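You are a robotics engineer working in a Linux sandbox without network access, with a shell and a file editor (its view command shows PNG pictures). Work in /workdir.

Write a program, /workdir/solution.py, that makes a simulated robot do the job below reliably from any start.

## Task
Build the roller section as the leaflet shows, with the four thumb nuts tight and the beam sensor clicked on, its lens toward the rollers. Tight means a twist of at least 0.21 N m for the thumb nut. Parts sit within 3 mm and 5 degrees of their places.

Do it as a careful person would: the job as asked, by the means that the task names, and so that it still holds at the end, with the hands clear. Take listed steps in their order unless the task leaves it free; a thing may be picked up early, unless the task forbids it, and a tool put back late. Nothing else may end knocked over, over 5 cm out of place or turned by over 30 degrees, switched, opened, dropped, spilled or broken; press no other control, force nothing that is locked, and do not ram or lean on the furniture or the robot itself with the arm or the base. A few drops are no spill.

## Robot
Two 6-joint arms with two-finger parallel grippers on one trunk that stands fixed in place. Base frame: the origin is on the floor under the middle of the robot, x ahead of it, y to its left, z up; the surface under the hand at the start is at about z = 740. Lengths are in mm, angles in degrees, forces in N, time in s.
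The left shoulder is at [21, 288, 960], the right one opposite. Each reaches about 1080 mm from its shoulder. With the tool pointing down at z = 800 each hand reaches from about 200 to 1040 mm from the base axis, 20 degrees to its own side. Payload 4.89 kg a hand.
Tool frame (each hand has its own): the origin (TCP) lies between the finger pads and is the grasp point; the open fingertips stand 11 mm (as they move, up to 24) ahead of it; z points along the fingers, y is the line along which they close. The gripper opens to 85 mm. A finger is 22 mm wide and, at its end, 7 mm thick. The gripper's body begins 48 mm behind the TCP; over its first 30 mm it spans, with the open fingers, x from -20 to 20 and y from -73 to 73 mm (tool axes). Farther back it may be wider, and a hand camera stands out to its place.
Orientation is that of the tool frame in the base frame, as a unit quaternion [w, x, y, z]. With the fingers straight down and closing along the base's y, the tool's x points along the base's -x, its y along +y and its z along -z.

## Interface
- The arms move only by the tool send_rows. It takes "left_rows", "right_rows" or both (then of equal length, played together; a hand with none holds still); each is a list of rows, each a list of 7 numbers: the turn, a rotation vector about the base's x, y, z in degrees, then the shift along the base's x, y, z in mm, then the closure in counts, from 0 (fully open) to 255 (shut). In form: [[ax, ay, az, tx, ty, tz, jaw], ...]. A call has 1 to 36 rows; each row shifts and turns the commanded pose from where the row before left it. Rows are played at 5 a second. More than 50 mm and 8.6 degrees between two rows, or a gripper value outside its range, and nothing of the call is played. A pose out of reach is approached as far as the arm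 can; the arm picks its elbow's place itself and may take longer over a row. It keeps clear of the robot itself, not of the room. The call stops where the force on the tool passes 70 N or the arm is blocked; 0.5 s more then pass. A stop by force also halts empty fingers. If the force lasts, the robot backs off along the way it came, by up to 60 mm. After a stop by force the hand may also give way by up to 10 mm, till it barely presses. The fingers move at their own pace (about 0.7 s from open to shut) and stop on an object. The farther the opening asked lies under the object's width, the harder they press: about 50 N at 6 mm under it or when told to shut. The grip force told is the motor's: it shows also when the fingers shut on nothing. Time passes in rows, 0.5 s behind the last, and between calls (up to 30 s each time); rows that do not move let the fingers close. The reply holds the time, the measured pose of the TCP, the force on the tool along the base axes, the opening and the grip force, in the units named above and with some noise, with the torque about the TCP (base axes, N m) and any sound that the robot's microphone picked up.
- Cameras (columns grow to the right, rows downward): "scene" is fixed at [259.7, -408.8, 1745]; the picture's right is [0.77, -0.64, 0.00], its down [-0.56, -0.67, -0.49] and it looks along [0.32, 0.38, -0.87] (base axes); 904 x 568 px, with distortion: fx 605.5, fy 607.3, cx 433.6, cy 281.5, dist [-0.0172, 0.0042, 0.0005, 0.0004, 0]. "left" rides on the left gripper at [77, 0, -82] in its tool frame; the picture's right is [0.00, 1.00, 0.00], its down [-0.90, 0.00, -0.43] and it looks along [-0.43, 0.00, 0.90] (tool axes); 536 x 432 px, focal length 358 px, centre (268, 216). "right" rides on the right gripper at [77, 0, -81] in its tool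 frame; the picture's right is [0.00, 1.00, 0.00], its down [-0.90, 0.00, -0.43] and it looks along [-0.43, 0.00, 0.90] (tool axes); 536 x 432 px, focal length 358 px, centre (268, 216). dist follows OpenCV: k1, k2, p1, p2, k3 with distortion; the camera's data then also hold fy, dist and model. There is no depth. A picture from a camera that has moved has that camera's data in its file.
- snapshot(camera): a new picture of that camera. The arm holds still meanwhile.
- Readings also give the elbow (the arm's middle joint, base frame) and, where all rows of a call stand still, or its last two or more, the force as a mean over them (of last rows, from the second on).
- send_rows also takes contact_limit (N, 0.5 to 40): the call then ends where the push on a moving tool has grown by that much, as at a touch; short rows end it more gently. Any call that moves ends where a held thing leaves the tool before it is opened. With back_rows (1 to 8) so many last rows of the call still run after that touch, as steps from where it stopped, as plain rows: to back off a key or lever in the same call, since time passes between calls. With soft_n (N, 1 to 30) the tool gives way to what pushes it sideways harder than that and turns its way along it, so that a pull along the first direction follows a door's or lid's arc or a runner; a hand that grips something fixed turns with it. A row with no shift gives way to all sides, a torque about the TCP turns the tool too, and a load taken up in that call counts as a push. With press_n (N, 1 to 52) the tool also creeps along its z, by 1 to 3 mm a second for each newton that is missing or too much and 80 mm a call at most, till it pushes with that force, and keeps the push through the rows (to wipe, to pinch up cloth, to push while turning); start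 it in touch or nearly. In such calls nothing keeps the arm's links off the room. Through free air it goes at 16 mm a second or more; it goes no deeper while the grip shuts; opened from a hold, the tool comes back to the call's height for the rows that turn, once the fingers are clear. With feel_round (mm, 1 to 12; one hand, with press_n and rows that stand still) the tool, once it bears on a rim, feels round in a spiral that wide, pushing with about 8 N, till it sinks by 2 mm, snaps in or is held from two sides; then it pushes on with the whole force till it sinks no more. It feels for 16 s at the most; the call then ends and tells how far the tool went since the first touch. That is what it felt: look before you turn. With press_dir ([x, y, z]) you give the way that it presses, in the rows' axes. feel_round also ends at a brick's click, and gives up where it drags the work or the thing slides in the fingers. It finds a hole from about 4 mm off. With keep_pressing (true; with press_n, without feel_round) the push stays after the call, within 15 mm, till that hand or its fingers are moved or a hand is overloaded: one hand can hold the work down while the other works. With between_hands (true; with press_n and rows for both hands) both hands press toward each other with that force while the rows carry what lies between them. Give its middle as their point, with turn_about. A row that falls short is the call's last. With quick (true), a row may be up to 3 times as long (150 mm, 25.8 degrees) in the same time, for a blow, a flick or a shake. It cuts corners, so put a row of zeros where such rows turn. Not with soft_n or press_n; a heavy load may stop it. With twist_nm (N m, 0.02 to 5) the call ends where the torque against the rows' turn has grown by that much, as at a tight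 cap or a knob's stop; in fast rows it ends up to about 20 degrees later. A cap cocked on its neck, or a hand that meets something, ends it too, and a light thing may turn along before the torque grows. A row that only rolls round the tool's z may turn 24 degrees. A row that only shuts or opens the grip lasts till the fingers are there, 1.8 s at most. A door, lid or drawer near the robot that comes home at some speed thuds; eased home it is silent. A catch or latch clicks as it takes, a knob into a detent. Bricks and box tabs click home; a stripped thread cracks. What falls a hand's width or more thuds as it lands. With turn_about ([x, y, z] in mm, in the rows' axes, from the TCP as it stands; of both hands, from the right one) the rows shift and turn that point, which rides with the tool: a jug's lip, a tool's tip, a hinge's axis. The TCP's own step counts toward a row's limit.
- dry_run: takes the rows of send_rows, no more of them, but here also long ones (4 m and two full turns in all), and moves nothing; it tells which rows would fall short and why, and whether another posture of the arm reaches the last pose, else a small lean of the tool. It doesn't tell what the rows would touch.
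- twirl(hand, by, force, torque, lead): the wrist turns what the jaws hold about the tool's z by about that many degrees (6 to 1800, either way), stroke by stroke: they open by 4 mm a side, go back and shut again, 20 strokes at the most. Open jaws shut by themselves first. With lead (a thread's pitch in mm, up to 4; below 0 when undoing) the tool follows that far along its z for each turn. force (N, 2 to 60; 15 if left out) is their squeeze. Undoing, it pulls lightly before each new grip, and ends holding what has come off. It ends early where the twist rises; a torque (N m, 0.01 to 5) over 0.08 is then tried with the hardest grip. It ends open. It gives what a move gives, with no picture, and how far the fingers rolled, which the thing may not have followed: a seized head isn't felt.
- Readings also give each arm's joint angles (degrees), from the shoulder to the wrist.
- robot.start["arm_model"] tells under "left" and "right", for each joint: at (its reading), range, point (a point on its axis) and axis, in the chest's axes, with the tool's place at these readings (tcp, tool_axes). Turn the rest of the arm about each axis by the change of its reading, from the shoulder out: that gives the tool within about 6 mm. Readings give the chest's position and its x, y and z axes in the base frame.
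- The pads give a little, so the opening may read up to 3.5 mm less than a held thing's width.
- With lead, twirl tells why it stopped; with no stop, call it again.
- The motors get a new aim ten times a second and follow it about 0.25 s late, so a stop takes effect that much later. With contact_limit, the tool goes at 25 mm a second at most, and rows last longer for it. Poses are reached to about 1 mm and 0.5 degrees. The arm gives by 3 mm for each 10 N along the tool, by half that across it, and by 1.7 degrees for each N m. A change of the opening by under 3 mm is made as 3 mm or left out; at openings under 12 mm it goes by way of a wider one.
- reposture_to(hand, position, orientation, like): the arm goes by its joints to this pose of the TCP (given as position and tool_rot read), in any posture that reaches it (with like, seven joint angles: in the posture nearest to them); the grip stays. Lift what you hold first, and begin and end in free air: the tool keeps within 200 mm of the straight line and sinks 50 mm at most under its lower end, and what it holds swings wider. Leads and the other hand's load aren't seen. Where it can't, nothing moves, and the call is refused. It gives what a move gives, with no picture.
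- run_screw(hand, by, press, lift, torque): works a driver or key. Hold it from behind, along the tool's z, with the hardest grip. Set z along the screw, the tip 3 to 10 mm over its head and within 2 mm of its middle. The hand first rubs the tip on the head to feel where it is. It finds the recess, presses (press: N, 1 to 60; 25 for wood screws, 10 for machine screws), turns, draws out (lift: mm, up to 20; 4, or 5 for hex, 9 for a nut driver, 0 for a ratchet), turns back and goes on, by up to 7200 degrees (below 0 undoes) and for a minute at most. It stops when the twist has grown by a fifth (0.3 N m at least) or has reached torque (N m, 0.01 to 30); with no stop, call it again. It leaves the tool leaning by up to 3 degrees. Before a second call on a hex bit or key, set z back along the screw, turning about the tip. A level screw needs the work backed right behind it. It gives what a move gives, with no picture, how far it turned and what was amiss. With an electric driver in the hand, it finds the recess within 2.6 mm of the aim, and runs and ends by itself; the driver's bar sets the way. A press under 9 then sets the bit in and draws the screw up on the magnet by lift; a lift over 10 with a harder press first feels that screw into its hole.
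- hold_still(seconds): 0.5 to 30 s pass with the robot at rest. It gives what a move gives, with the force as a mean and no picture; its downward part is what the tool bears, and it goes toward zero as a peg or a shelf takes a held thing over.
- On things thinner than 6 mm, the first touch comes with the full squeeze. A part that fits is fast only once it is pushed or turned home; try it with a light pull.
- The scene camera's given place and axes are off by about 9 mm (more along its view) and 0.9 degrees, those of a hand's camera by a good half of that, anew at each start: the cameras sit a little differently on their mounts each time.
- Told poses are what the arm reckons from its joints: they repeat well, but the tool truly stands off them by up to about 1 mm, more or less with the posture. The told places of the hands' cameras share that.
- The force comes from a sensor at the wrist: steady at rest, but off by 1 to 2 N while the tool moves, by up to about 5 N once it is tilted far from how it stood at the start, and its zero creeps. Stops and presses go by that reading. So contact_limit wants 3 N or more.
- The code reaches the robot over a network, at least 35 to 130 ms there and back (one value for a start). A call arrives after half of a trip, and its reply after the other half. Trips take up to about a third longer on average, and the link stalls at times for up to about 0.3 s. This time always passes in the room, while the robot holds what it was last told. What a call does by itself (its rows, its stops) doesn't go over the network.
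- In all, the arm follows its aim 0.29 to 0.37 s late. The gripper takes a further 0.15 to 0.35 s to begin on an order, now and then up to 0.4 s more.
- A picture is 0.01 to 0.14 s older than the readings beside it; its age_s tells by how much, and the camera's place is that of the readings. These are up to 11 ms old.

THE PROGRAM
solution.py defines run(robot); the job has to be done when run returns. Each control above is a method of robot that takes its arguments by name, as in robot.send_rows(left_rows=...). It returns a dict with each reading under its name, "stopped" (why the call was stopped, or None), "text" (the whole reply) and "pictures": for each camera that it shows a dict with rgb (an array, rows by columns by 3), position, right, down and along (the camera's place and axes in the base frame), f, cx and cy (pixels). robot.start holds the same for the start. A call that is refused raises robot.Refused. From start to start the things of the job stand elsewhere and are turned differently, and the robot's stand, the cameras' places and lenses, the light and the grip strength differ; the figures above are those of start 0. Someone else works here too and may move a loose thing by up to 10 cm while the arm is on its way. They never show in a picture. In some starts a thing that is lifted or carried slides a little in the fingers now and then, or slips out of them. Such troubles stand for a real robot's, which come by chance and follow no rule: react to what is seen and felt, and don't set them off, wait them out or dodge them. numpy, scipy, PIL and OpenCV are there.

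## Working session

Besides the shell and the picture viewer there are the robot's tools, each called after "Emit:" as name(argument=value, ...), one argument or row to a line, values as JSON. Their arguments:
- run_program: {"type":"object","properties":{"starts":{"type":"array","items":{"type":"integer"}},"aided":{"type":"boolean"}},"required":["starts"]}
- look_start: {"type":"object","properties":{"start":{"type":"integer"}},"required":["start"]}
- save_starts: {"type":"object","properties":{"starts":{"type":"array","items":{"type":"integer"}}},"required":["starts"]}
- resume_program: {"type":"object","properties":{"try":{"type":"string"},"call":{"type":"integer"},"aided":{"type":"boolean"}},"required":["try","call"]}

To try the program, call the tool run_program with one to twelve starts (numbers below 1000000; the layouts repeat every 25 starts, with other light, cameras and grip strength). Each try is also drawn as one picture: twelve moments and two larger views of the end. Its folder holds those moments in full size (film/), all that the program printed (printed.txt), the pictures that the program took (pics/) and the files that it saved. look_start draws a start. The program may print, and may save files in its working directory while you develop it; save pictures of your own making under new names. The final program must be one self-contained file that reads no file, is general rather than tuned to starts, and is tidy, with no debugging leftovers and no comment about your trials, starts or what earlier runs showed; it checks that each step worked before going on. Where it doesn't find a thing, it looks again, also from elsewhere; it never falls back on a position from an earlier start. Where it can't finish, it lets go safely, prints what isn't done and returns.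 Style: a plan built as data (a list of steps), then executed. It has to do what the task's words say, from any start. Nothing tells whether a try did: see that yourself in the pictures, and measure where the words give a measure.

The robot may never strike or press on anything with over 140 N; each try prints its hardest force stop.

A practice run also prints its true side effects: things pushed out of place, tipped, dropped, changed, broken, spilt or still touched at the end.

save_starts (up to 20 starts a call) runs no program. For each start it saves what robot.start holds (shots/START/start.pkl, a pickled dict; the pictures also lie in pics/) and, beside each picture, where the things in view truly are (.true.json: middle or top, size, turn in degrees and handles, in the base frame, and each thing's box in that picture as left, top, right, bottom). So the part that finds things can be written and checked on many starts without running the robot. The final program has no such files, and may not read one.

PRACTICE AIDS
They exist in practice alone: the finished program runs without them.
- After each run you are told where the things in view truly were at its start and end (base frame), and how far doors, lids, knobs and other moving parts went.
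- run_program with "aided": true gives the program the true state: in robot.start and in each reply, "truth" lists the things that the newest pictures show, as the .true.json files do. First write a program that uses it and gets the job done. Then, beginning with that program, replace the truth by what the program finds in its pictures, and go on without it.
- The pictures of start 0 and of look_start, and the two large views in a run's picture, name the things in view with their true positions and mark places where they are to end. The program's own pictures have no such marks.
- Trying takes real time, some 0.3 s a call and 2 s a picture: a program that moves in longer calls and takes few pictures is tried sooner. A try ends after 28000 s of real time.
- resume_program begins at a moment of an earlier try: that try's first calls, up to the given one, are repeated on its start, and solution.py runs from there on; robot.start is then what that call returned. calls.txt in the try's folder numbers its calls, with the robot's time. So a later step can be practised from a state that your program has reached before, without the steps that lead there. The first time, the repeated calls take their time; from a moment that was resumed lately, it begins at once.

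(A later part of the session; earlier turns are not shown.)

```bash
cd /workdir/dev; cat src/40_hand.py src/60_cell.py
```

```text
# ------------------------------------------------------------------------------------ the arms

MOUNT = pose(np.array([[0, -0.90262, -0.43043], [1, 0, 0], [0, -0.43043, 0.90262]]), (77, 0, -82))
DOWN = pose(np.diag([-1.0, 1.0, -1.0]))
HAND_LENGTH, WRIST_LENGTH, ARM_OFFSET, FULL_STRETCH = 242.0, 100.0, 134.0, 816.0
ARM_STIFFNESS = 2.0
Posture = namedtuple('Posture', 'stretch roll bend joints')


def pointing(at, yaw=0.0, pitch=0.0):
    """A tool pose with the fingers down, leaning by pitch toward the heading yaw."""
    return flat(*at, yaw) @ turn(Y, -pitch) @ DOWN


class Trouble(Exception):
    """Something did not work out as it should."""


class Link:
    """The robot and its newest readings."""

    def __init__(self, robot):
        self.robot, self.readings, self.sounds = robot, robot.start, ''

    def call(self, control, **arguments):
        try:
            reply = getattr(self.robot, control)(**arguments)
        except self.robot.Refused as refusal:
            raise Trouble(f'{control} was refused: {refusal}') from refusal
        if control != 'snapshot':
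            self.readings = reply
        self.sounds += ''.join(line for line in reply['text'].splitlines() if line.startswith('heard'))
        return reply


class Hand:
    """One arm with its gripper and camera."""

    def __init__(self, link, name):
        self.link, self.name = link, name
        self.side = 1 if name == 'left' else -1
        self.base = np.add(link.readings['chest position'], link.robot.start['arm_model'][name]['point'][0])
        self.mount, self.jaw, self.held, self.failed_at = MOUNT.copy(), 0, None, []

    def reading(self, what):
        return np.array(self.link.readings[f'{self.name}_{what}'], float)

    @property
    def tool(self):
        w, x, y, z = self.reading('tool_rot')
        return pose(Rotation.from_quat([x, y, z, w]).as_matrix(), self.reading('position'))

    @property
    def width(self):
        return float(self.reading('grip_width'))

    @property
    def load(self):
        """The upward force on the tool, and the torque that would pivot a part between the pads."""
        return np.array([self.reading('contact_force')[2], self.reading('ft_torque') @ self.tool[:3, 1]])

    def posture(self, tool):
        """How far the arm is stretched at a tool pose, how its wrist is rolled and bent, and where that is."""
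        wrist = tool[:3, 3] - HAND_LENGTH * tool[:3, 2] - self.base
        aside = math.asin(min(1.0, ARM_OFFSET / math.hypot(*wrist[:2])))
        bearing = math.atan2(wrist[1], wrist[0]) + self.side * aside
        cos, sin = math.cos(bearing), math.sin(bearing)
        ahead, across = np.array([cos, sin, 0]), np.array([-sin, cos, 0])
        link = unit(ahead * -tool[2, 2] + Z * (ahead @ tool[:3, 2]))
        end = wrist - WRIST_LENGTH * link
        roll = heading((-link @ tool[:3, 0], -link @ tool[:3, 1]))
        joints = self.base + np.array([wrist, end, end + self.side * ARM_OFFSET * across])
        return Posture(math.hypot(end @ ahead, end[2]), roll, math.degrees(math.asin(across @ tool[:3, 2])), joints)

    def strain(self, tool):
        """A cost that grows toward the limits of the arm, and is infinite beyond them."""
        stretch, roll, bend, _ = self.posture(tool)
        crossing = -self.side * tool[1, 3]
        if not (230 < stretch <= FULL_STRETCH and abs(roll) < 170 and abs(bend) < 62 and crossing < 260):
            return math.inf
        return float(np.interp(stretch, (780, 806, 816), (0, 1.3, 6))) + 0.004 * abs(roll) + 0.004 * max(0, crossing + 100)

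    def reluctance(self, tool):
        """A cost for poses like those at which the hand has failed before."""
        return 5 * sum(np.abs(tool - other)[:3, 3].max() < 8 and np.abs(tool - other)[:3, :3].max() < 0.12
                       for other in self.failed_at)

    def pulled_in(self, tool, spare=2.0):
        """The pose, shifted toward the arm's base as far as is needed to reach it."""
        inward = unit((self.base - tool[:3, 3] + HAND_LENGTH * tool[:3, 2]) * (1, 1, 0))
        for _ in range(3):
            tool = moved(tool, inward * 1.1 * max(0.0, self.posture(tool).stretch - FULL_STRETCH + spare))
        return tool

    def looking_at(self, target, distance, yaw, pitch=0.0):
        """The tool pose at which the camera has the target in the middle of its picture."""
        tool = pointing((0, 0, 0), yaw, pitch)
        return moved(tool, target - apply(tool @ self.mount, distance * Z))

    def way_to(self, goal, via=()):
        """Poses on straight lines by some spots to the goal, turning so that the wrist does not roll past its stop."""
        start, ways = self.tool, []
        spots = np.array([start[:2, 3], *via, goal[:2, 3]])
        marks = np.r_[0, np.cumsum(np.linalg.norm(np.diff(spots, axis=0), axis=1) + 1e-3)]
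        shortest = (heading(goal[:3, 1]) - heading(start[:3, 1]) + 180) % 360 - 180
        for spin in (shortest, shortest - math.copysign(360, shortest)):
            lean, climb = turn_vector(inverse(turn(Z, spin) @ start) @ goal), goal[2, 3] - start[2, 3]
            count = math.ceil(max(math.hypot(marks[-1], climb) / 40, (abs(spin) + np.linalg.norm(lean)) / 7.5))
            ways.append([pose((turn(Z, t * spin) @ start @ turn(lean, t))[:3, :3],
                              [*(np.interp(t * marks[-1], marks, line) for line in spots.T), start[2, 3] + t * climb])
                         for t in np.linspace(0, 1, count + 1)])
        return min(ways, key=lambda way: np.abs(np.diff([self.posture(tool).roll for tool in way])).sum() + len(way))

    def send(self, rows, **options):
        """Plays rows of turns and shifts. Gives the reason if they were stopped."""
        rows = [[*map(float, row), self.jaw] for row in rows]
        for first in range(0, len(rows), 36):
            stopped = self.link.call('send_rows', **{f'{self.name}_rows': rows[first:first + 36]}, **options)['stopped']
            if stopped:
                return stopped
        return None

    def rows_through(self, goals, step=45.0, turn_step=8.0):
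        rows, start = [], self.tool
        for goal in goals:
            change = np.r_[turn_vector(goal @ inverse(start)), goal[:3, 3] - start[:3, 3]]
            count = math.ceil(max(np.linalg.norm(change[:3]) / turn_step, np.linalg.norm(change[3:]) / step, 0.01))
            rows += [change / count] * count
            start = goal
        return rows

    def go(self, *goals, step=45.0, rest=0, **options):
        return self.send(self.rows_through(goals, step) + [np.zeros(6)] * rest, **options)

    def upright_way(self, start, height):
        """Poses straight above or below a pose up to a height, as far as the arm reaches them."""
        rises = np.linspace(0, height - start[2, 3], 2 + int(abs(height - start[2, 3]) / 25))
        return [self.pulled_in(moved(start, rise * Z), 0.0) for rise in rises[1:]]

    def settle(self, goal, points, tolerance):
        """Brings points that ride with the tool to where they are at the goal. Gives the largest miss.

        The arm makes no small steps, so each correction goes by way of a pose a little higher.
        """
        for attempt in range(5):
            misses = (apply(goal, points) - apply(self.tool, points))[:, :2]
            worst = np.linalg.norm(misses, axis=1).max()
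            if worst < tolerance * (1 + 0.35 * attempt) or attempt == 4:
                return worst
            aim = goal
            if np.abs(turn_vector(goal @ inverse(self.tool))).max() < 0.3:
                aim = moved(self.tool, np.r_[misses.mean(0), goal[2, 3] - self.tool[2, 3]])
            self.go(moved(aim, 4 * Z), aim, rest=1)

    def rise(self, height):
        self.go(*self.upright_way(self.tool, self.tool[2, 3] + height), rest=1)

    def lower(self, level, touch, beyond=0.0, rest=1):
        """Goes down to a level, and a little beyond, unless something is touched. Gives how far it fell short."""
        self.go(moved(self.tool, (level - beyond - self.tool[2, 3]) * Z), step=4, rest=rest, contact_limit=touch)
        return self.tool[2, 3] - level

    def weigh(self):
        self.send([np.zeros(6)] * 4)
        return self.load

    def wiggle(self, radius, sink=0.0):
        """Circles twice round where the tool stands, while it sinks."""
        spots = np.vstack([(0, 0), *[circle((0, 0), radius, 6)] * 2, (0, 0)])
        self.send([(0, 0, 0, x, y, -sink / 13) for x, y in np.diff(spots, axis=0)] + [np.zeros(6)] * 3)

    def press(self, force, **options):
        """Pushes down with a force, then takes the push off again."""
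        free = self.load[0]
        self.send([np.zeros(6)] * 8, press_n=force, press_dir=[0, 0, -1], **options)
        self.go(moved(self.tool, max(0.0, self.load[0] - free) / ARM_STIFFNESS * Z))

    def set_opening(self, width):
        self.jaw = int(round(np.clip(255 * (1 - width / 85.3), 0, 255)))

    def grip(self, width):
        self.set_opening(width)
        self.send([np.zeros(6)])

    def snap(self):
        picture = self.link.call('snapshot', camera=self.name)['pictures'][self.name]
        axes = Rotation.from_matrix(np.stack([picture[k] for k in ('right', 'down', 'along')], 1)).as_matrix()
        return View(picture, pose(axes @ MOUNT[:3, :3].T, self.reading('position')), self.width, self)


# ------------------------------------------------------------------------------------ the work cell

# Places of the left hand for looking over the bench, as x, y, z and pitch; the right hand's are mirrored.
PARKED = (450, 480, 1100)
FAR_LOOKS = ((*PARKED, 0), (740, 480, 1090, 0), (880, 330, 1040, 10), (720, 130, 1070, 0), (470, 130, 1100, 0))
NEAR_LOOKS = tuple((x, y, z, pitch) for x, z, pitch, ys in ((570, 960, -8, (90, 300, 510)), (740, 970, -8, (510, 300, 90)),
                                                           (900, 970, 0, (90, 300, 510))) for y in ys)


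class Cell:
    """The two hands, what is known to stand on the bench, and how the hands get about over it."""

    def __init__(self, robot):
        self.link = Link(robot)
        self.hands = [Hand(self.link, 'left'), Hand(self.link, 'right')]
        self.frame, self.others, self.seats, self.top = None, [], {}, None

    @property
    def bodies(self):
        return [self.frame, *self.others] if self.frame else []

    def loose(self, *kinds):
        return [body for body in self.others if body.kind in kinds and body.loose]

    def over_frame(self, part):
        return (np.abs(apply(inverse(self.frame.pose) @ part.pose, part.shape.filling)[:, :2]) < (187, 89)).all(1).any()

    def planner(self, coming=()):
        return Planner(self.hands, [*self.bodies, *coming], self.top)

    def seat(self, part):
        """Notes that the part now belongs to the frame."""
        part.loose, self.seats[part] = False, inverse(self.frame.pose) @ part.pose

    def seated_at(self, seat):
        return next((part for part, at in self.seats.items() if np.linalg.norm((at - seat)[:3, 3]) < 10), None)

    def forget(self, part):
        self.others = [body for body in self.others if body is not part]
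        self.seats.pop(part, None)

    def move_frame(self, to):
        self.frame.pose = to
        for body, seat in self.seats.items():
            body.pose = to @ seat

    def way_round(self, start, end):
        """Spots by which the shortest way between two points keeps off the rollers."""
        def length(via):
            line = apply(inverse(self.frame.pose), [start, *via, end])[:, :2]
            crosses = (np.abs(np.linspace(line[:-1], line[1:], 40)) < (190, 75)).all(2).sum()
            return np.linalg.norm(np.diff(line, axis=0), axis=1).sum() + 100 * crosses

        corners = apply(self.frame.pose, list(itertools.product((-235, 235), (-120, 120), [0])))
        ways = (via for count in range(3) for via in itertools.permutations(corners, count))
        return [spot[:2] for spot in min(ways, key=length)]

    def travel(self, hand, goal, load=None):
        """Takes a hand, and what it carries, up over everything on the way and down to a pose.

        A nut is not carried over the rollers, for it would be lost between them.
        """
        room = Room([body for body in self.bodies if body is not load], BENCH, (22.0,), 4.0)
        points, via = [finger_points(0, round(hand.width)), BODY_POINTS], ()
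        if load:
            points.append(apply(hand.held, np.vstack([load.shape.corners, load.shape.dots[::3, :3]])))
        if load and load.kind == 'thumb nut':
            via = self.way_round(*((tool @ hand.held)[:3, 3] for tool in (hand.tool, goal)))
        points, way = np.vstack(points), hand.way_to(goal, via)
        heights = np.maximum(room.maps[0], TABLE + 55)
        level = max(tool[2, 3] + room.overlap(apply(tool, points), heights) for tool in way)
        across = [hand.pulled_in(moved(tool, max(0.0, level - tool[2, 3]) * Z)) for tool in way]
        up = hand.upright_way(way[0], level) if level > way[0][2, 3] else []
        down = hand.upright_way(goal, level)[-2::-1] + [goal] if level > goal[2, 3] else []
        stopped = hand.go(*up, *across[1:], *down, rest=2)
        if stopped:
            raise Trouble(f'the {hand.name} hand was stopped on its way: {stopped}')

    def park(self, hand):
        goal = pointing(np.multiply(PARKED, (1, hand.side, 1)))
        if np.abs(hand.tool - goal).max() > 5:
            self.travel(hand, goal)

    def use(self, hand):
        """Leaves the bench to one hand."""
        self.park(next(other for other in self.hands if other is not hand))

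    def look(self, hand, tools):
        self.use(hand)
        hand.set_opening(85)
        views = []
        for tool in tools:
            self.travel(hand, hand.pulled_in(tool, 8.0))
            views.append(hand.snap())
        return views

    def sweep(self, places):
        return [view for hand in self.hands
                for view in self.look(hand, [pointing((x, y * hand.side, z), 0, pitch) for x, y, z, pitch in places])]

    def look_at(self, body, yaws, pitch=0.0):
        """Pictures of a body from those of some directions that the nearer hand can manage."""
        hand = self.hands[int(body.at[1] < 0)]
        tools = [hand.looking_at(body.at, 215 + 0.6 * body.radius, yaw, pitch)
                 for yaw in sorted((yaw + 180) % 360 - 180 for yaw in yaws)]
        return self.look(hand, [tool for tool in tools if hand.strain(hand.pulled_in(tool, 8.0)) < math.inf
                                and hand.posture(tool).stretch < FULL_STRETCH + 80])

    def look_round(self, body):
        return self.look_at(body, level_heading(body.pose) + np.array([-125, -55, 55, 125]))

    def find_frame(self, views):
        for place in spot(views, 'frame', []):
            return Body('frame', place)
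        raise Trouble('the frame is not to be seen')

    def calibrate_cameras(self, views):
        """Finds the frame, and from it how each camera sits. Gives the pictures taken for that."""
        rough, taken, poses = self.find_frame(views), [], []
        self.frame = rough
        for hand in self.hands:
            target = np.r_[rough.at[:2], TABLE + 40] + (0, 50 * hand.side, 0)
            own = self.look(hand, [hand.looking_at(target - (back, 0, 0), 290, yaw * hand.side, pitch)
                                   for yaw, pitch, back in ((0, 0, 0), (75, -10, 40), (-75, 20, 40))])
            taken += own
            own = [view for view in views if view.hand is hand][-2:] + own
            frame = Body('frame', poses[0] if poses else rough.pose)
            calibrate(hand, own, frame)
            frame.pose = right_way_round(frame, own)
            calibrate(hand, own, frame)
            if belief(frame, own) < BELIEVED:
                raise Trouble('the frame does not match the pictures')
            poses.append(frame.pose)
        self.frame.pose = nudged(poses[0], offset(*poses) / 2)
        return taken

    def follow_frame(self, views):
        """Finds the frame again, wherever it stands now."""
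        frame = Body('frame', self.frame.pose)
        fit(frame, best_views(frame, views, 4), LYING, list(self.seats))
        if belief(frame, best_views(frame, views, 4), list(self.seats)) < BELIEVED:
            frame = self.find_frame(views)
            if frame.pose[:3, 0] @ self.frame.pose[:3, 0] < 0:
                frame.pose = frame.pose @ turn(Z, 180)
            fit(frame, best_views(frame, views, 4), LYING, (), BY_COLOUR + FINE)
        self.move_frame(frame.pose)

    def missing(self, kind):
        return SEARCH[kind].count - sum(body.kind == kind for body in self.bodies)

    def hunt(self, kind, views):
        """Looks closely at the likeliest places of a missing part till it shows. Tells whether it did."""
        for guess in find_anywhere(views, kind, self.bodies)[:3]:
            views += self.look_round(guess)
            refine(guess, views, self.bodies, FALLEN / 3)
            rivals = near(guess, find_anywhere(views, kind, self.bodies), -guess.radius)
            for part in distinct([guess, *rivals], self.bodies, BELIEVED):
                self.others.append(part)
                return True
        return False

    def survey(self):
        """Looks over the whole bench. Parts that are not where they should be are hunted for, if need be from nearer."""
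        views, first = self.sweep(FAR_LOOKS), self.top is None
        if first:
            views += self.calibrate_cameras(views)
        else:
            self.follow_frame(views)
        self.others = [body for body in self.others if body in self.seats or confirm(body, views, self.bodies) > BELIEVED]
        for kind in filter(self.missing, SEARCH if first else FIXTURES):
            self.others += find(views, kind, self.missing(kind), self.bodies)
        for places in ((), NEAR_LOOKS):
            views += self.sweep(places) if places and any(map(self.missing, PARTS)) else []
            for kind in PARTS:
                while self.missing(kind) and self.hunt(kind, views):
                    pass
        for sensor in self.loose('beam sensor'):
            orient(sensor, views)
        self.top = bench_top(views, self.others)
```

```bash
cd /workdir/dev; cat src/50_plan.py
```

```text
# ------------------------------------------------------------------------------------ room for the gripper

def skin(x, y, z, step):
    """Points all over the surface of a box."""
    points = np.array(list(itertools.product(*(spaced(*span, step) for span in (x, y, z)))))
    return points[((points == points.min(0)) | (points == points.max(0))).any(1)]


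# How thick a finger and its links are, by the height above its tip.
FINGER = ((0, 7.5), (10, 7.5), (10.4, 13.7), (35, 13.7), (41, 21), (47, 31), (56, 32), (67, 39), (80, 44), (96, 50))


@lru_cache
def finger_points(width, opening):
    """Points around the room that the fingers and their links sweep as they shut from an opening to a width."""
    layers, inner = [], opening / 2
    for rise in (*np.arange(0, 54, 3.5), *range(56, 103, 6)):
        outer = min(inner + np.interp(rise, *zip(*FINGER)), 73)
        half, z = 11 if rise < 36 else 14, tip_lead(width) - rise
        ring = np.array(list(itertools.product(spaced(-half, half, 3), spaced(width / 2, outer, 3), [z])))
        layers.append(ring[(np.abs(ring[:, 0]) == half) | (ring[:, 1] == outer) | (rise == 0)])
        if rise > 36:
            layers.append([(x, y, z) for x in (-20, 20) for y in spaced(width / 2, inner + 13, 4)])
    points = np.vstack(layers)
    return np.vstack([points, points * (1, -1, 1)])


BODY_POINTS = np.vstack([skin((-20, 20), (-25, 25), (-78, -48), 9), skin((20, 70), (-15, 15), (-135, -105), 9),
                         apply(MOUNT, skin((-22, 22), (-22, 22), (-35, 2), 8))]
                        + [np.c_[circle((0, 0), 45, 24), np.full(24, z)] for z in range(-186, -77, 12)])
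WRIST_RADIUS = 65


class Room:
    """How high things stand within an area, with margins of several sizes around them."""

    def __init__(self, bodies, area, margins=(6.0, 3.5, 2.0, 1.0), cell=1.0):
        self.corner, self.cell = area[0], cell
        heights = np.zeros(((area[1] - area[0]) / cell).astype(int), np.float32)
        for body in bodies:
            body.draw_top(heights, self.corner, cell)
        self.maps = []
        for margin in margins:
            span = np.arange(-int(margin / cell), int(margin / cell) + 1) * cell
            disk = (np.hypot(span, span[:, None]) <= margin + 0.3).astype(np.uint8)
            self.maps.append(np.maximum(cv2.dilate(heights, disk) + 0.6 * margin, TABLE + 0.5))
        self.wide = cv2.dilate(self.maps[0], np.ones((int(1.6 * WRIST_RADIUS / cell),) * 2, np.uint8)) + WRIST_RADIUS

    def overlap(self, points, heights):
        """By how much the points would have to rise to clear a map."""
        cells = ((points[:, :2] - self.corner) / self.cell).round().astype(int)
        return (heights.take(np.ravel_multi_index(cells.T, heights.shape, 'clip')) - points[:, 2]).max()

    def arm_overlap(self, hand, tool):
        return max(self.overlap(apply(tool, BODY_POINTS), self.maps[0]), self.overlap(hand.posture(tool).joints, self.wide))

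    def tightness(self, points):
        """A cost that grows as the points come near to things."""
        return next((cost for cost, heights in zip((0, 1, 3, 8), self.maps) if self.overlap(points, heights) < 0), math.inf)


def around(point, reach):
    return point[:2] + np.array([[-reach], [reach]])


# ------------------------------------------------------------------------------------ grasps
# A grasp is the tool's pose in the axes of the part. A twin is a turn that leaves the part as it is
# or, in taking it, one by which it tips into the pads as they shut. Costs tell how awkward each is.

Grasp = namedtuple('Grasp', 'tool width cost taken put')


def pinch(point, pitch, dip, width):
    """The tool pose aimed at a point, with the fingers' lowest corner dip under that."""
    lean = math.radians(pitch)
    return pointing(point, 0, pitch) @ shift(z=(dip - 11 * abs(math.sin(lean))) / math.cos(lean) - tip_lead(width))


def twins(rolls=(), level=0.0):
    """A long part turned end for end, and rolled either way about a line along it."""
    return [(turn(Z, yaw) @ shift(z=level) @ turn(X, roll) @ shift(z=-level), 0.2 * abs(roll))
            for roll in (0, *rolls, *np.negative(rolls)) for yaw in (0, 180)]


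def lengthwise(width, level, dips, offsets, landmark, taken, put=twins()):
    """Grasps across a long part, best near its middle and with a landmark of it in the camera's view."""
    grasps, pitches = [], (0, 12, 24, 32, 40, 48, -15, -28, -36, -44, -52)
    for (dip, dip_per_degree, cost), along, pitch in itertools.product(dips, offsets, pitches):
        tool = pinch((-along, 0, level), pitch, dip + dip_per_degree * abs(pitch), width)
        _, down, ahead = apply(inverse(tool @ MOUNT), (-landmark, 0, level))
        unseen = ramp(-heading((ahead, down)), 24, 33)
        cost += 0.03 * abs(along) + 5 * unseen + (0.05 if pitch > 0 else -0.09) * pitch
        grasps.append(Grasp(tool, width, cost, taken, put))
    return grasps


def overturned(rolls, width, level, dip, landmark):
    """Grasps of a long part that lies rolled over, about a line at a level of its own, by one of some angles."""
    grasps = lengthwise(width, 0, ((dip, 0, 2), (dip - 3.5, 0, 6)), (-35, 0, 35, 53, 67), landmark, twins((11, 22), level))
    return [grasp._replace(tool=shift(z=level) @ roll @ grasp.tool) for roll in rolled(*rolls) for grasp in grasps]


def roller_grasps():
    """Grasps across the barrel and, for a roller that lies between others, across an end of the axle."""
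    rolling = twins((9, 16, 22))
    nudging = [(twin @ shift(y=aside), cost + 4) for twin, cost in twins((9,)) for aside in (-3, 3)]
    ends = [Grasp(pinch((x, 0, 0), pitch, 6, 7.8), 7.8, 2, [(twin, 16) for twin, _ in twins()], twins())
            for x, pitch in ((-88, 0), (88, 0), (-90, -12), (90, 12))]
    barrel = lengthwise(24.5, 0, ((5.5, 0.1, 0), (3.0, 0.08, 3)), range(-60, 65, 10), 88, rolling + nudging, rolling)
    return barrel + ends


def nut_grasps():
    """Grasps from the top, from below and from the rim, and slanting ones that serve from the rim and one face."""
    flats = [(turn(Z, 45 * i), 0) for i in range(8)]
    askew = flats + [(turn(Z, 45 * i + angle), 4) for i in range(8) for angle in (-13, 13)]
    width, edge = 25.9, turn(Y, -90)
    tools = [(pinch((0, 0, 2), pitch, 6 + 0.045 * pitch, width), 0.08 * pitch) for pitch in (0, 10, 19, 28, 35)]
    tools += [(turn(X, 180) @ pinch((0, 0, -2), pitch, 4.5, width), 1 + 0.08 * abs(pitch)) for pitch in (0, 15, 28, -22)]
    tools += [(edge @ flat(1.8 + aside, 0, 0, yaw) @ pinch((0, 0, 0), pitch, 8, width), 2 + 0.4 * abs(aside) + 0.08 * pitch)
              for aside, yaw, pitch in itertools.product((0, -7, 7), (0, 180), (0, 22))]
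    for face, (yaw, pitch) in itertools.product(rolled(0, 180), ((0, 35), (180, -47), (180, -54))):
        lean = math.radians(abs(pitch))
        tip = (11.5 - 11 * math.cos(lean), 0, 11 * math.sin(lean) - 6.8)
        tools.append((face @ pointing(tip, yaw, pitch) @ shift(z=-tip_lead(width)), 5))
    faces = [Grasp(edge @ turn(Z, yaw) @ pinch((0, 0, 0), 0, 7, 16), 15.8, 6, flats, flats) for yaw in (90, -90)]
    return [Grasp(tool, width, cost, askew, flats) for tool, cost in tools] + faces


def sensor_grasps():
    """Grasps across each pair of faces, from all round."""
    grasps = []
    for faces, width, cost in ((shift(), 25.9, 0), (turn(Z, 90), 22.0, 1), (turn(X, 90), 40.0, 2)):
        for side, lean, yaw in itertools.product((0, 90, 180, 270), (0, 12, -12, 24, -24, 35, -35, 45), (0, 180)):
            axes = faces @ turn(Y, side + lean) @ pointing((0, 0, 0), yaw)
            skews = [(axes @ turn(axis, angle) @ inverse(axes), 0.25 * abs(angle))
                     for axis, angle in ((X, 0), (X, 15), (X, -15), (Z, 15), (Z, -15))]
            grasps += [Grasp(axes @ shift(z=-back), width, cost + extra, skews, skews[:1]) for back, extra in ((21.5, 0), (27, 4))]
    return grasps


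@lru_cache
def grasps_of(kind):
    """The grasps of a kind of part at which neither the palm nor the camera meets it, the cheapest first."""
    grasps = {
        'lane roller': roller_grasps,
        'brake roller': roller_grasps,
        'keeper bar': lambda: (lengthwise(15.8, 0, ((2.3, 0, 0),), range(-3, 82, 7), STUD_X, twins((11, 22)))
                               + overturned((90, -90), 7.8, 0, 6.3, STUD_X)),
        'guide rail': lambda: (lengthwise(15.8, 7, ((6.5, 0.12, 0),), range(-3, 82, 7), STUD_X, twins((11, 22), 7))
                               + overturned((90, -90), 13.8, 7, 6.3, STUD_X) + overturned((180,), 15.8, 7, 5.3, STUD_X)),
        'thumb nut': nut_grasps,
        'end stop': lambda: (lengthwise(18.0, 17, ((10, 0.1, 0), (3, 0.1, 2)), range(-60, 65, 12), 85,
                                        twins((8, 15, 22, 29, 35), 17))
                             + overturned((90, -90), 55.0, 0, 7, 85) + overturned((180,), 18.0, -17, 10, 85)),
        'beam sensor': sensor_grasps,
    }[kind]()
    return sorted((grasp for grasp in grasps if SHAPES[kind].depth(apply(grasp.tool, BODY_POINTS), 8).max() < -5),
                  key=lambda grasp: grasp.cost)


# A hold is a way for a hand to have a part at one place: which twin of its pose is meant, and how
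# wide the fingers stand before they shut or after they let go. Gaps beside the part come with costs.
Hold = namedtuple('Hold', 'cost twin opening')
TAKING_GAPS, PUTTING_GAPS = ((8.0, 0), (5.5, 0.5), (3.5, 2), (2.2, 5)), ((5.5, 0), (3.5, 0.2), (2.2, 0.6))


def best_hold(hand, grasp, at, room, taking, most_tilt=58):
    best = Hold(math.inf, None, None)
    gaps = TAKING_GAPS if taking else PUTTING_GAPS
    for twin, cost in grasp.taken if taking else grasp.put:
        tool = at @ twin @ grasp.tool
        if cost >= best.cost or -tool[2, 2] < math.cos(math.radians(most_tilt)):
            continue
        cost += hand.strain(tool) + 3 * (1 + tool[2, 2]) + hand.reluctance(tool)
        if cost >= best.cost or hand.posture(moved(tool, 25 * Z)).stretch > FULL_STRETCH + 1:
            continue
        if room.arm_overlap(hand, tool) > 0:
            continue
        for gap, penalty in reversed(gaps):
            opening = round(grasp.width + 2 * gap + 22 * abs(tool[2, 1]))
            total = cost + penalty + room.tightness(apply(tool, finger_points(grasp.width, opening))) * (1 if taking else 0.4)
            if total == math.inf:
                break
            if total < best.cost:
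                best = Hold(total, twin, opening)
    return best


# ------------------------------------------------------------------------------------ planning

# A move takes a part to a goal, where it is let go or where the other hand relays it. A drag draws a part
# along under the shut fingers.
Move = namedtuple('Move', 'cost part hand grasp pick goal place')
Relay = namedtuple('Relay', 'hand grasp twin')
Drag = namedtuple('Drag', 'cost part hand tool by goal')
EXTRA_MOVE, TIGHT_PICK = 12.0, 8.0
MEETING, MEETING_ROOM, RELAY_GAP = (640, 0, TABLE + 190), 18, 10
MOST_TILT = {'beam sensor': 26, 'thumb nut': 37}


def stage_turns(kind):
    """The ways up and the headings in which a part may be put down on the bench."""
    long = [(rest, 180) for rest in rolled(*(0,) if kind.endswith('roller') else (0, 90, 180))]
    rests = {'beam sensor': [(shift(), 360), (turn(Y, 90), 360)],
             'thumb nut': [(shift(), 45), (turn(Y, 90), 360), (turn(X, 180), 45)]}.get(kind, long)
    return [turn(Z, yaw) @ rest for rest, span in rests for yaw in range(0, span, 45)]


def sinks_into(part, by, other):
    """How deep a part would stand in another body after a shift."""
    return other.shape.depth(apply(inverse(other.pose) @ moved(part.pose, by), part.shape.filling), 0).max()


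def keep_apart(*holds, room=MEETING_ROOM):
    """Whether two grippers, each given by a part's pose and a grasp of it, leave each other room."""
    first, second = (apply(at @ grasp.tool, np.vstack([finger_points(grasp.width, grasp.width + 2 * RELAY_GAP), BODY_POINTS]))
                     for at, grasp in holds)
    return cKDTree(first).query(second, distance_upper_bound=room)[0].min() > room


class Planner:
    """Finds moves that bring parts to their seats among the given bodies.

    An offer tells, for a hand and a grasp, the cost of the best goal, that goal and the hold there.
    """

    def __init__(self, hands, bodies, top):
        self.hands, self.bodies, self.top = hands, bodies, top

    def without(self, body):
        return Planner(self.hands, [other for other in self.bodies if other is not body], self.top)

    @cached_property
    def room(self):
        return Room(self.bodies, BENCH)

    def offer(self, kind, goals, most_tilt=58):
        """The offer of some goals, which come as pairs of a cost and a pose."""
        goals = sorted(goals, key=lambda entry: entry[0])

        @lru_cache(None)
        def best_goal(hand, i):
            best = (math.inf, None, None)
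            for cost, goal in itertools.takewhile(lambda entry: entry[0] < best[0], goals):
                hold = best_hold(hand, grasps_of(kind)[i], goal, self.room, False, most_tilt)
                if cost + hold.cost < best[0]:
                    best = (cost + hold.cost, goal, hold)
            return best
        return best_goal

    def best_move(self, part, offer, best=None):
        """The cheapest move of a part that is not among the bodies, unless the best so far is cheaper."""
        if any(sinks_into(part, rise * Z, other) > 2.5 for other in near(part, self.bodies, 0) if other.loose
               for rise in (6, 12, 20, 30)):
            return best
        for (i, grasp), hand in itertools.product(enumerate(grasps_of(part.kind)), self.hands):
            cost = grasp.cost + 30 * max(0.0, BELIEVED + 0.05 - part.trust)
            if best and cost + 1.5 > best.cost:
                break
            pick = best_hold(hand, grasp, part.pose, self.room, True)
            if cost + pick.cost < (best.cost if best else math.inf):
                onward, goal, place = offer(hand, i)
                if place:
                    cost += pick.cost + onward + np.linalg.norm(goal[:3, 3] - part.at) / 300
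                    best = cheapest([best, Move(cost, part, hand, grasp, pick, goal, place)])
        return best

    def stages(self, kind):
        """Poses in which a part of the kind can be put down on free parts of the bench, left, middle and right."""
        bare = self.top * (self.room.maps[0][::COARSE_CELL, ::COARSE_CELL] < TABLE + 1)
        free = COARSE_CELL * cv2.distanceTransform(bare, cv2.DIST_L2, 3)
        x, y = BENCH[0][:, None, None] + COARSE_CELL * np.indices(free.shape)
        poses = []
        for rest in stage_turns(kind):
            model = Body(kind, moved(rest, -apply(rest, SHAPES[kind].corners)[:, 2].min() * Z))
            half = int(model.radius / COARSE_CELL) + 1
            footprint = covered([model], (2 * half + 1,) * 2, around(model.at, half * COARSE_CELL), COARSE_CELL)
            clear = cv2.erode(free, footprint.astype(np.uint8), borderValue=0)
            merit = np.minimum(clear, 60) - 0.2 * np.maximum(x - 800, 0) - 0.04 * np.abs(y)
            for zone in (y > 200, np.abs(y) <= 200, y < -200):
                best = np.unravel_index(np.where(zone, merit, -np.inf).argmax(), merit.shape)
                if clear[best] > 15:
                    poses.append(moved(model.pose, (x[best], y[best], TABLE)))
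        return poses

    def seat_offer(self, kind, seat):
        return self.offer(kind, [(0, seat)], MOST_TILT.get(kind, 58))

    def stage_offer(self, kind, cost=0.0, or_else=()):
        return self.offer(kind, [*or_else, *((cost, at) for at in self.stages(kind))])

    def relay_offer(self, kind):
        """The offer to pass a long part to the other hand, which then has it a quarter turn nearer to upright."""
        def leaning_in(hand, tool):
            return hand.strain(tool) if -tool[2, 2] > 0.5 and -hand.side * tool[1, 2] > 0.5 else math.inf

        def best_goal(hand, i):
            giving, taker = grasps_of(kind)[i], next(other for other in self.hands if other is not hand)
            best = (math.inf, None, None)
            for (twin, _), yaw, roll in itertools.product(twins(), (0, 180), rolled(45, 135, 225, 315)):
                at = flat(*MEETING, yaw) @ roll
                first = 2 * EXTRA_MOVE + leaning_in(hand, at @ giving.tool)
                for grasp in itertools.takewhile(lambda grasp: first + grasp.cost < best[0], grasps_of(kind)):
                    if grasp.tool[2, 2] < giving.tool[2, 2] - 0.5:
                        cost = first + grasp.cost + leaning_in(taker, at @ twin @ grasp.tool)
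                        if cost < best[0] and keep_apart((at, giving), (at @ twin, grasp)):
                            best = (cost, at, Relay(taker, grasp, twin))
            return best
        return best_goal

    def staged_offer(self, kind, offer):
        """The offer to put a part down where the given offer can be taken up next."""
        moves = (self.best_move(Body(kind, at), offer) for at in self.stages(kind))
        return self.offer(kind, [(move.cost + EXTRA_MOVE, move.part.pose) for move in moves if move])

    def first_move(self, parts, seat, later=None):
        """The first of at most four moves that bring one of the parts to the seat.

        With later, the planner for the time when the seat is ready, it is a move to a free spot.
        """
        kind, onward, best = parts[0].kind, later or self, None
        offer = onward.seat_offer(kind, seat)
        for extra in range(4):
            offer = onward.staged_offer(kind, offer) if extra else offer
            for part in parts if extra or not later else ():
                best = self.without(part).best_move(part, offer, best)
            if best and best.cost < EXTRA_MOVE * (extra + 1.5):
                break
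        return best

    def relay_move(self, parts):
        """A move that turns over a long part."""
        return cheapest(self.without(part).best_move(part, self.relay_offer(part.kind))
                        for part in parts if part.shape.long and part.pose[2, 2] < 0.8)

    def clearing_move(self, parts, seat, best):
        """A move that takes a loose part out of the way of one of the parts, unless the best so far is cheaper."""
        offer = self.stage_offer(parts[0].kind, EXTRA_MOVE, [(0, seat)])
        for part in parts:
            for other in near(part, self.bodies, 0):
                planner = self.without(other)
                then = planner.without(part).best_move(part, offer) if other.loose and other not in parts else None
                if then and not (best and best.cost < then.cost + EXTRA_MOVE):
                    best = planner.best_move(other, self.stage_offer(other.kind, then.cost + EXTRA_MOVE / 2), best)
        return best

    def touch(self, part, by):
        """The cost, the hand and the tool pose with which to press on a part that is not among the bodies."""
        best, middle = (math.inf, None, None), np.median(part.shape.filling, 0)
        points = apply(part.pose, part.shape.filling)
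        alongs = np.array([0, -0.4, 0.4, -0.8, 0.8] if part.shape.long else [0]) * part.shape.high[0]
        for along, lead, yaw, pitch in itertools.product(alongs, (0, 4, 8), (0, 90, 180, 270), (0, 25, 42)):
            spot = apply(part.pose, middle + along * X) + lead * unit(by)
            spot[2] = points[np.linalg.norm(points[:, :2] - spot[:2], axis=1) < 12, 2].max()
            tool = pointing(spot, heading(by) + yaw, pitch) @ shift(11 * (pitch > 0), 0, -tip_lead(0))
            for hand in self.hands:
                cost = 0.05 * abs(along) + 0.3 * lead + 0.15 * pitch + (yaw % 180 > 0) + hand.reluctance(tool)
                cost += hand.strain(moved(tool, 25 * Z)) + hand.strain(moved(tool, by))
                for at in (tool, moved(tool, by)):
                    if cost < best[0]:
                        free = self.room.arm_overlap(hand, at) < 0
                        cost += self.room.tightness(apply(at, finger_points(0, 0))) / 4 if free else math.inf
                best = min(best, (cost, hand, tool), key=lambda entry: entry[0])
        return best

    def drag(self, part, best=None):
        """A drag after which the part is easier to grip, unless the best so far is cheaper. A roller rolls half the way."""
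        planner, offer, axis = self.without(part), self.stage_offer(part.kind), level_heading(part.pose)
        for length, angle in itertools.product((20, 45), range(0, 360, 45)):
            by = goes = apply(turn(Z, axis + angle), length * X)
            if part.kind.endswith('roller') and angle % 180:
                if length > 20 or angle % 90:
                    continue
                goes = by / 2
            if any(sinks_into(part, share * goes, other) > max(0.0, sinks_into(part, 0, other)) + 0.7
                   for other in near(part, planner.bodies, length) for share in (0.25, 0.5, 0.75, 1)):
                continue
            cost, hand, tool = planner.touch(part, by)
            cost += EXTRA_MOVE + 0.05 * length
            if cost < (best.cost if best else math.inf):
                then = planner.best_move(Body(part.kind, moved(part.pose, goes)), offer)
                best = cheapest([best, then and Drag(cost + then.cost, part, hand, tool, by, then.part.pose)])
        return best

    def next_move(self, parts, seat):
        best = self.first_move(parts, seat) or self.relay_move(parts)
        if not (best and best.pick.cost < TIGHT_PICK):
            best = self.clearing_move(parts, seat, best)
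        for part in parts if not best else ():
            best = self.drag(part, best)
        return best

    def aside_move(self, part):
        return self.without(part).best_move(part, self.stage_offer(part.kind)) or self.drag(part)


def cheapest(moves):
    return min(filter(None, moves), key=lambda move: move.cost, default=None)
```

```bash
cd /workdir/dev; cat src/70_work.py
```

```text
# ------------------------------------------------------------------------------------ handling parts

SNAG, SHOULDER = (2.5, 0.22), 12
SLIPS = [shift(z=20) @ slip @ shift(z=-20)
         for slip in (shift(), shift(x=7), shift(x=-7), shift(z=6), turn(Y, 7), turn(Y, -7))]
SLIDES = [side * length for length in range(16, 110, 11) for side in (-1, 1)]


def snags(hand, free):
    """Whether a held part bears on something. At one end of a long part that shows mostly in the torque."""
    return (abs(hand.load - free) > SNAG).any()


def passes_mouth(hand, entry, level, free):
    return hand.lower(level + entry.mouth - 4, entry.touch, rest=3) < 2.5 and not snags(hand, free)


def gets_down(hand, entry, level):
    return hand.lower(level, entry.touch, beyond=3) < 2.5


def onto_bench(hand, entry, level, _):
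    return hand.lower(level, entry.touch, beyond=4) < 8


def into_slots(hand, entry, level, free):
    return passes_mouth(hand, entry, level, free) and gets_down(hand, entry, level)


def onto_studs(hand, entry, level, free):
    """The studs have shoulders below their tops, over which a bar has to be wiggled."""
    if not passes_mouth(hand, entry, level, free):
        return False
    hand.lower(level + entry.mouth - SHOULDER + 2, entry.touch)
    for radius in (2.0, 1.6, 1.2):
        hand.wiggle(radius, 6)
        for wider in (2.6, 1.8, 3.2, 2.4):
            if snags(hand, free):
                hand.wiggle(wider)
        if snags(hand, free):
            return False
    for _ in range(3):
        if gets_down(hand, entry, level):
            return True
        hand.wiggle(1.6)
    return False


def onto_peg(hand, entry, level, _):
    if not gets_down(hand, entry, level):
        hand.press(6, feel_round=3)
    return abs(hand.tool[2, 3] - level) < 2.5


# How a part goes into its seat: the way down, which tells whether it got there, from how high, how far
# aside it has to be for the camera to see the seat, how true its ends have to be, the height at which
# they enter, the force that ends the way down, and how far above its seat it then rests.
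Entry = namedtuple('Entry', 'descend hover peek tolerance mouth touch rest')
ENTRIES = {
    'lane roller': Entry(into_slots, 30, 0, 0.8, 13, 8, 0),
    'brake roller': Entry(into_slots, 30, 0, 0.8, 13, 8, 0),
    'keeper bar': Entry(onto_studs, 58, 28, 0.45, 48, 10, 0),
    'guide rail': Entry(onto_studs, 50, 28, 0.45, 40, 10, 0),
    'thumb nut': Entry(onto_peg, 36, 0, 0.4, None, 4, 5.5),
    'end stop': Entry(into_slots, 42, 0, 0.8, 29, 10, 0),
    'beam sensor': Entry(onto_peg, 24, 0, 0.45, None, 5, 1.2),
}
ON_BENCH = Entry(onto_bench, 30, 0, 3.0, None, 5, 0)
SEARCH_STEPS = ((0, 0, 0), (0, 0, 0), (0.7, 0, 0), (-0.7, 0, 0), (0, 0.7, 0), (0, -0.7, 0))
DRAG_PRESS = 6
FRAME_PLAY = np.array([1, 1, 0.3, 0.05, 0.05, 0.2])
HELD_FAST, SLID = np.array([1, 0.3, 0.15, 0.1, 0.1, 0.2]), np.array([5, 0.3, 4, 0.5, 4, 0.5])


def holds(move):
    return move.hand.jaw == 255 and abs(move.hand.width - move.grasp.width) < 3


def check_grip(move):
    if not holds(move):
        raise Trouble(f'the {move.part.kind} is not between the fingers')


def take(cell, move):
    """Looks at the part from above, grips it and lifts it. Gives up if the look calls for another grasp."""
    hand, part, grasp, pick = move.hand, move.part, move.grasp, move.pick
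    cell.use(hand)
    hand.set_opening(pick.opening)
    cell.travel(hand, hand.pulled_in(moved(part.pose @ pick.twin @ grasp.tool, 65 * Z)))
    before = part.pose
    if confirm(part, [hand.snap()], cell.bodies) < 0.3:
        raise Trouble(f'the {part.kind} is not where it was')
    if strayed(part, before) > 2.5:
        room = Room([body for body in cell.bodies if body is not part], around(part.at, 400))
        if best_hold(hand, grasp._replace(taken=[(pick.twin, 0)]), part.pose, room, True).cost > pick.cost + 6:
            return False
    tool = part.pose @ pick.twin @ grasp.tool
    hand.go(moved(tool, 26 * Z), rest=1)
    hand.settle(moved(tool, 26 * Z), [(0, 0, 20)], 0.6 if pick.cost > 4 else 1.5)
    free = hand.load
    if hand.lower(tool[2, 3], 6) < 2.5:
        hand.grip(0)
    if not holds(move):
        hand.failed_at.append(tool)
        hand.grip(pick.opening)
        raise Trouble(f'the fingers do not get round the {part.kind}')
    hand.held = shift(*(inverse(hand.tool) @ tool)[:3, 3] * (1, 0, 1)) @ inverse(grasp.tool)
    if cell.over_frame(part):
        draw_back(hand, tool[2, 3] + 50, free)
    else:
        hand.rise(25)
    check_grip(move)
    return True


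def sight_in_hand(move, view):
    """Notes how the part sits in the fingers: about as before, unless the picture shows that it has slid or pivoted.

    Tells whether it sits well enough to be fitted.
    """
    part, held, fits = move.part, move.hand.held, []
    long = part.shape.long
    leeway = SLID if long else in_own_axes(SLID, inverse(move.grasp.tool))
    guesses = [(held, leeway if long else in_own_axes(HELD_FAST, inverse(move.grasp.tool)), 5, 0)]
    guesses += [(slip @ held, leeway, 14, 0.2) for slip in SLIPS]
    guesses += [(held @ shift(slide), leeway, 14, 0.2 + abs(slide) / 1000) for slide in SLIDES if long]
    for guess, leeway, reach, doubt in guesses:
        seen = Body(part.kind, view.tool @ guess)
        fit(seen, [view], leeway, (), rounds(Edges.by_contrast, reach, (reach + 4) // 2, 4) + FINE)
        for _ in range(2 * long):
            fit(seen, [view], leeway, (), rounds(Edges.by_contrast, 5) + FINE)
        fits.append(((support(seen, [view]) or 0) + belief(seen, [view]) - doubt, inverse(view.tool) @ seen.pose))
        if fits[-1][0] > 1.3:
            break
    part.trust, seen = max(fits, key=lambda entry: entry[0])
    if part.trust > 0.6:
        move.hand.held = seen
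    part.pose = view.tool @ move.hand.held
    return part.trust > (1.0 if long else 0.6) and abs(apply(move.grasp.tool @ seen, (0, 0, 0))[0]) < 15


def sight_frame(cell, view, held_part):
    """Refines where the frame is, as the hand over it reckons."""
    frame, covers = Body('frame', cell.frame.pose), [held_part, *cell.seats]
    fit(frame, [view], FRAME_PLAY, covers, rounds(Edges.by_contrast, 4) + FINE)
    frame.trust = support(frame, [view], covers)
    if frame.trust is not None:
        if frame.trust < 0.3:
            raise Trouble('the frame is not where it was')
        cell.move_frame(frame.pose)
    return frame.trust


def draw_back(hand, height, free):
    """Wiggles a held part up to a height. Lets go of it if it sticks."""
    for _ in range(math.ceil((height - hand.tool[2, 3]) / 10)):
        hand.wiggle(1.3, -10)
        if free[0] - hand.load[0] > 9:
            hand.wiggle(1.3, 10)
            hand.grip(hand.width + 8)
            raise Trouble('the part sticks on its way back')


def put(cell, move, seat=None):
    """Carries the held part over its goal, lines it up by sight and lowers it till it rests there."""
    hand, part = move.hand, move.part
    entry = ON_BENCH if seat is None else ENTRIES[part.kind]
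    ends = np.outer((-0.8, 0.8), part.shape.high * X) + part.shape.low * Z
    peek = math.copysign(entry.peek, move.goal[:3, 1] @ (hand.base - move.goal[:3, 3])) * move.goal[:3, 1]
    droop = 0.16 * part.shape.high[0] * part.shape.long

    def aim():
        return (move.goal if seat is None else cell.frame.pose @ seat) @ move.place.twin @ inverse(hand.held)

    cell.travel(hand, moved(aim(), entry.hover * Z + peek), part)
    for aside in SEARCH_STEPS:
        free = hand.weigh()
        check_grip(move)
        view = hand.snap()
        sits_well = sight_in_hand(move, view)
        if seat is not None:
            if not sits_well:
                raise Trouble(f'the {part.kind} sits askew in the fingers')
            sight_frame(cell, view, part)
        above = moved(aim(), entry.hover * Z + aside)
        hand.go(moved(hand.tool, 0.4 * entry.peek * Z), moved(above, (4 + 0.3 * entry.peek) * Z), above, rest=2)
        hand.settle(above, apply(hand.held, ends), entry.tolerance)
        entered = entry.descend(hand, entry, aim()[2, 3] + entry.rest, free)
        check_grip(move)
        if entered:
            part.pose = moved(aim() @ hand.held, entry.rest * Z)
            return
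        draw_back(hand, above[2, 3] + droop, free)
        hand.go(moved(hand.tool, peek), rest=2)
    hand.failed_at.append(aim())
    raise Trouble(f'the {part.kind} does not go into its place')


def draw_off(hand, grasp):
    hand.grip(grasp.width + 2 * RELAY_GAP)
    hand.go(hand.tool @ shift(z=-110))


def pass_on(cell, move):
    """Holds the part out to the other hand and leaves it to that. Gives the move as that hand goes on with it."""
    giver, part, (taker, grasp, twin) = move.hand, move.part, move.place
    cell.travel(giver, move.goal @ inverse(giver.held), part)
    check_grip(move)
    sight_in_hand(move, giver.snap())
    if not keep_apart((giver.tool @ inverse(move.grasp.tool), move.grasp), (part.pose @ twin, grasp), room=MEETING_ROOM / 2):
        raise Trouble(f'the {part.kind} has slid too far in the fingers')
    onward, tool = move._replace(hand=taker, grasp=grasp), part.pose @ twin @ grasp.tool
    taker.set_opening(grasp.width + 2 * RELAY_GAP)
    cell.travel(taker, tool @ shift(z=-110))
    if not (taker.go(tool @ shift(z=-35)) or taker.go(tool, step=4, rest=1, contact_limit=6)):
        taker.grip(0)
    if not holds(onward):
        draw_off(taker, grasp)
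        raise Trouble(f'the {taker.name} hand does not get hold of the {part.kind}')
    taker.held = inverse(grasp.tool)
    draw_off(giver, move.grasp)
    return onward


def drag(cell, move):
    """Presses the shut fingers on a part, draws it along and finds it again."""
    hand, part = move.hand, move.part
    cell.use(hand)
    hand.set_opening(0)
    cell.travel(hand, moved(move.tool, 25 * Z))
    hand.failed_at.append(move.tool)
    if hand.lower(move.tool[2, 3], 4, beyond=4) > 4:
        raise Trouble(f'the fingers do not get onto the {part.kind}')
    hand.send([np.zeros(6)] * 4 + [np.r_[0, 0, 0, move.by / 12]] * 12, press_n=DRAG_PRESS, press_dir=[0, 0, -1])
    hand.rise(45)
    cell.forget(part)
    if not cell.hunt(part.kind, cell.look_round(Body(part.kind, move.goal))):
        raise Trouble(f'the {part.kind} is lost from sight')


def let_go(move):
    move.hand.grip(move.place.opening)
    move.hand.rise(45)


def strayed(body, before):
    """How far the body's corners are at most from where they were at another pose."""
    return np.linalg.norm(apply(body.pose, body.shape.corners) - apply(before, body.shape.corners), axis=1).max()


def lies_there(cell, part, views):
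    seen, others = Body(part.kind, part.pose), near(part, cell.bodies)
    fit(seen, views, (2, 2, 1, 0.01, 0.5, 0.5), others)
    part.trust = support(seen, views, others) or 0.0
    return part.trust > 0.4 and strayed(seen, part.pose) < 3


def lay_in(cell, move):
    """Lets go and checks in a picture, and if need be in more from elsewhere, that the part stays."""
    let_go(move)
    part = move.part
    if not (lies_there(cell, part, [move.hand.snap()]) or lies_there(cell, part, cell.look_round(part))):
        raise Trouble(f'the {part.kind} has not stayed in its place')


def click_on(cell, move):
    """Presses the sensor onto its peg, harder and harder till it snaps in."""
    for force in (20, 32, 44, 52, 52):
        if 'snap' not in cell.link.sounds:
            move.hand.press(force)
    if 'snap' not in cell.link.sounds:
        move.hand.rise(30)
        raise Trouble('the sensor does not click on')
    move.part.pose = moved(move.part.pose, -ENTRIES[move.part.kind].rest * Z)
    lay_in(cell, move)


# ------------------------------------------------------------------------------------ tightening

SNUG, TIGHT = 0.2, 0.45
THREAD_PITCH, MOST_TURNS, NUT_OPENING = 1.0, 10, 38
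Stroke = namedtuple('Stroke', 'cost hand grasp start span')


def best_stroke(cell, nut):
    """The hand, the grasp and the range of angles at which a nut on its stud is best turned."""
    room = Room([body for body in cell.bodies if body is not nut], around(nut.at, 400))
    phases, strokes = [nut.pose @ turn(Z, -22.5 * i) for i in range(16)], []
    for hand, grasp in itertools.product(cell.hands, grasps_of(nut.kind)):
        costs = np.array([best_hold(hand, grasp._replace(put=[(shift(), 0)]), at, room, False, MOST_TILT[nut.kind]).cost
                          for at in phases])
        rolls = np.array([hand.posture(at @ grasp.tool).roll for at in phases])
        cost = grasp.cost + np.linalg.norm(hand.tool[:3, 3] - nut.at) / 300
        for first, count in itertools.product(range(0, 16, 2), range(2, 14, 2)):
            passed = np.arange(first, first + count + 1) % 16
            if np.abs(np.diff(rolls[passed])).max() < 90:
                strokes.append(Stroke(cost + costs[passed].max() + 10 / count, hand, grasp, phases[first], 22.5 * count))
    if cheapest(strokes).cost == math.inf:
        raise Trouble('there is no room to turn the nut')
    return cheapest(strokes)


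def turn_once(stroke, axis):
    """One stroke about the vertical through a point. Gives how far it went and whether the nut is tight.

    Once the nut is snug the stroke goes on in small steps, between which the twist is read at rest.
    """
    hand = stroke.hand
    step = 22.5 if -hand.tool[2, 2] > 0.995 else 7.5

    def twist():
        return hand.reading('ft_torque')[2] + np.cross(hand.tool[:3, 3] - axis, hand.reading('contact_force'))[2] / 1000

    def spin(degrees, sink=0.0, **options):
        count = max(1, math.ceil(abs(degrees) / step))
        return hand.send([np.array([0, 0, degrees, 0, 0, -sink]) / count] * count, quick=True,
                         turn_about=[*map(float, axis - hand.tool[:3, 3])], **options)

    def angle():
        return (heading((stroke.start @ stroke.grasp.tool)[:3, 1]) - heading(hand.tool[:3, 1]) + 40) % 360 - 40

    idle, tight = twist(), False
    hand.grip(0)
    if abs(hand.width - stroke.grasp.width) > 3:
        raise Trouble('the nut is not between the fingers')
    spin(-stroke.span, 1.5, twist_nm=SNUG)
    for _ in range(int((stroke.span - angle()) / 5)):
        spin(-5)
        if twist() - idle > TIGHT:
            tight = True
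            break
    hand.grip(NUT_OPENING)
    done = angle()
    if not tight:
        spin(done)
    return done, tight


def run_down(cell, nut, seat):
    """Turns a nut down its stud stroke by stroke till it is tight, and checks that it is right down."""
    stroke, turns = best_stroke(cell, nut), 0.0
    hand, tool = stroke.hand, stroke.start @ stroke.grasp.tool
    height = cell.seats[nut][2, 3] - seat[2, 3]
    cell.use(hand)
    hand.set_opening(NUT_OPENING)
    cell.travel(hand, moved(tool, 24 * Z))
    if hand.lower(tool[2, 3] + 3, 6) > 2.5:
        raise Trouble('something is in the way at the nut')
    while turns < MOST_TURNS:
        start = moved(tool, -min(height, THREAD_PITCH * turns) * Z)
        hand.go(moved(start, 3 * Z), start, step=8, rest=1)
        done, tight = turn_once(stroke, nut.at)
        turns += done / 360
        if tight:
            nut.pose = moved(stroke.start @ turn(Z, -done), -height * Z)
            cell.seat(nut)
            hand.rise(45)
            if not lies_there(cell, nut, [hand.snap()]):
                raise Trouble('the nut jams before it is right down')
            return
    raise Trouble('the nut does not get tight')
```

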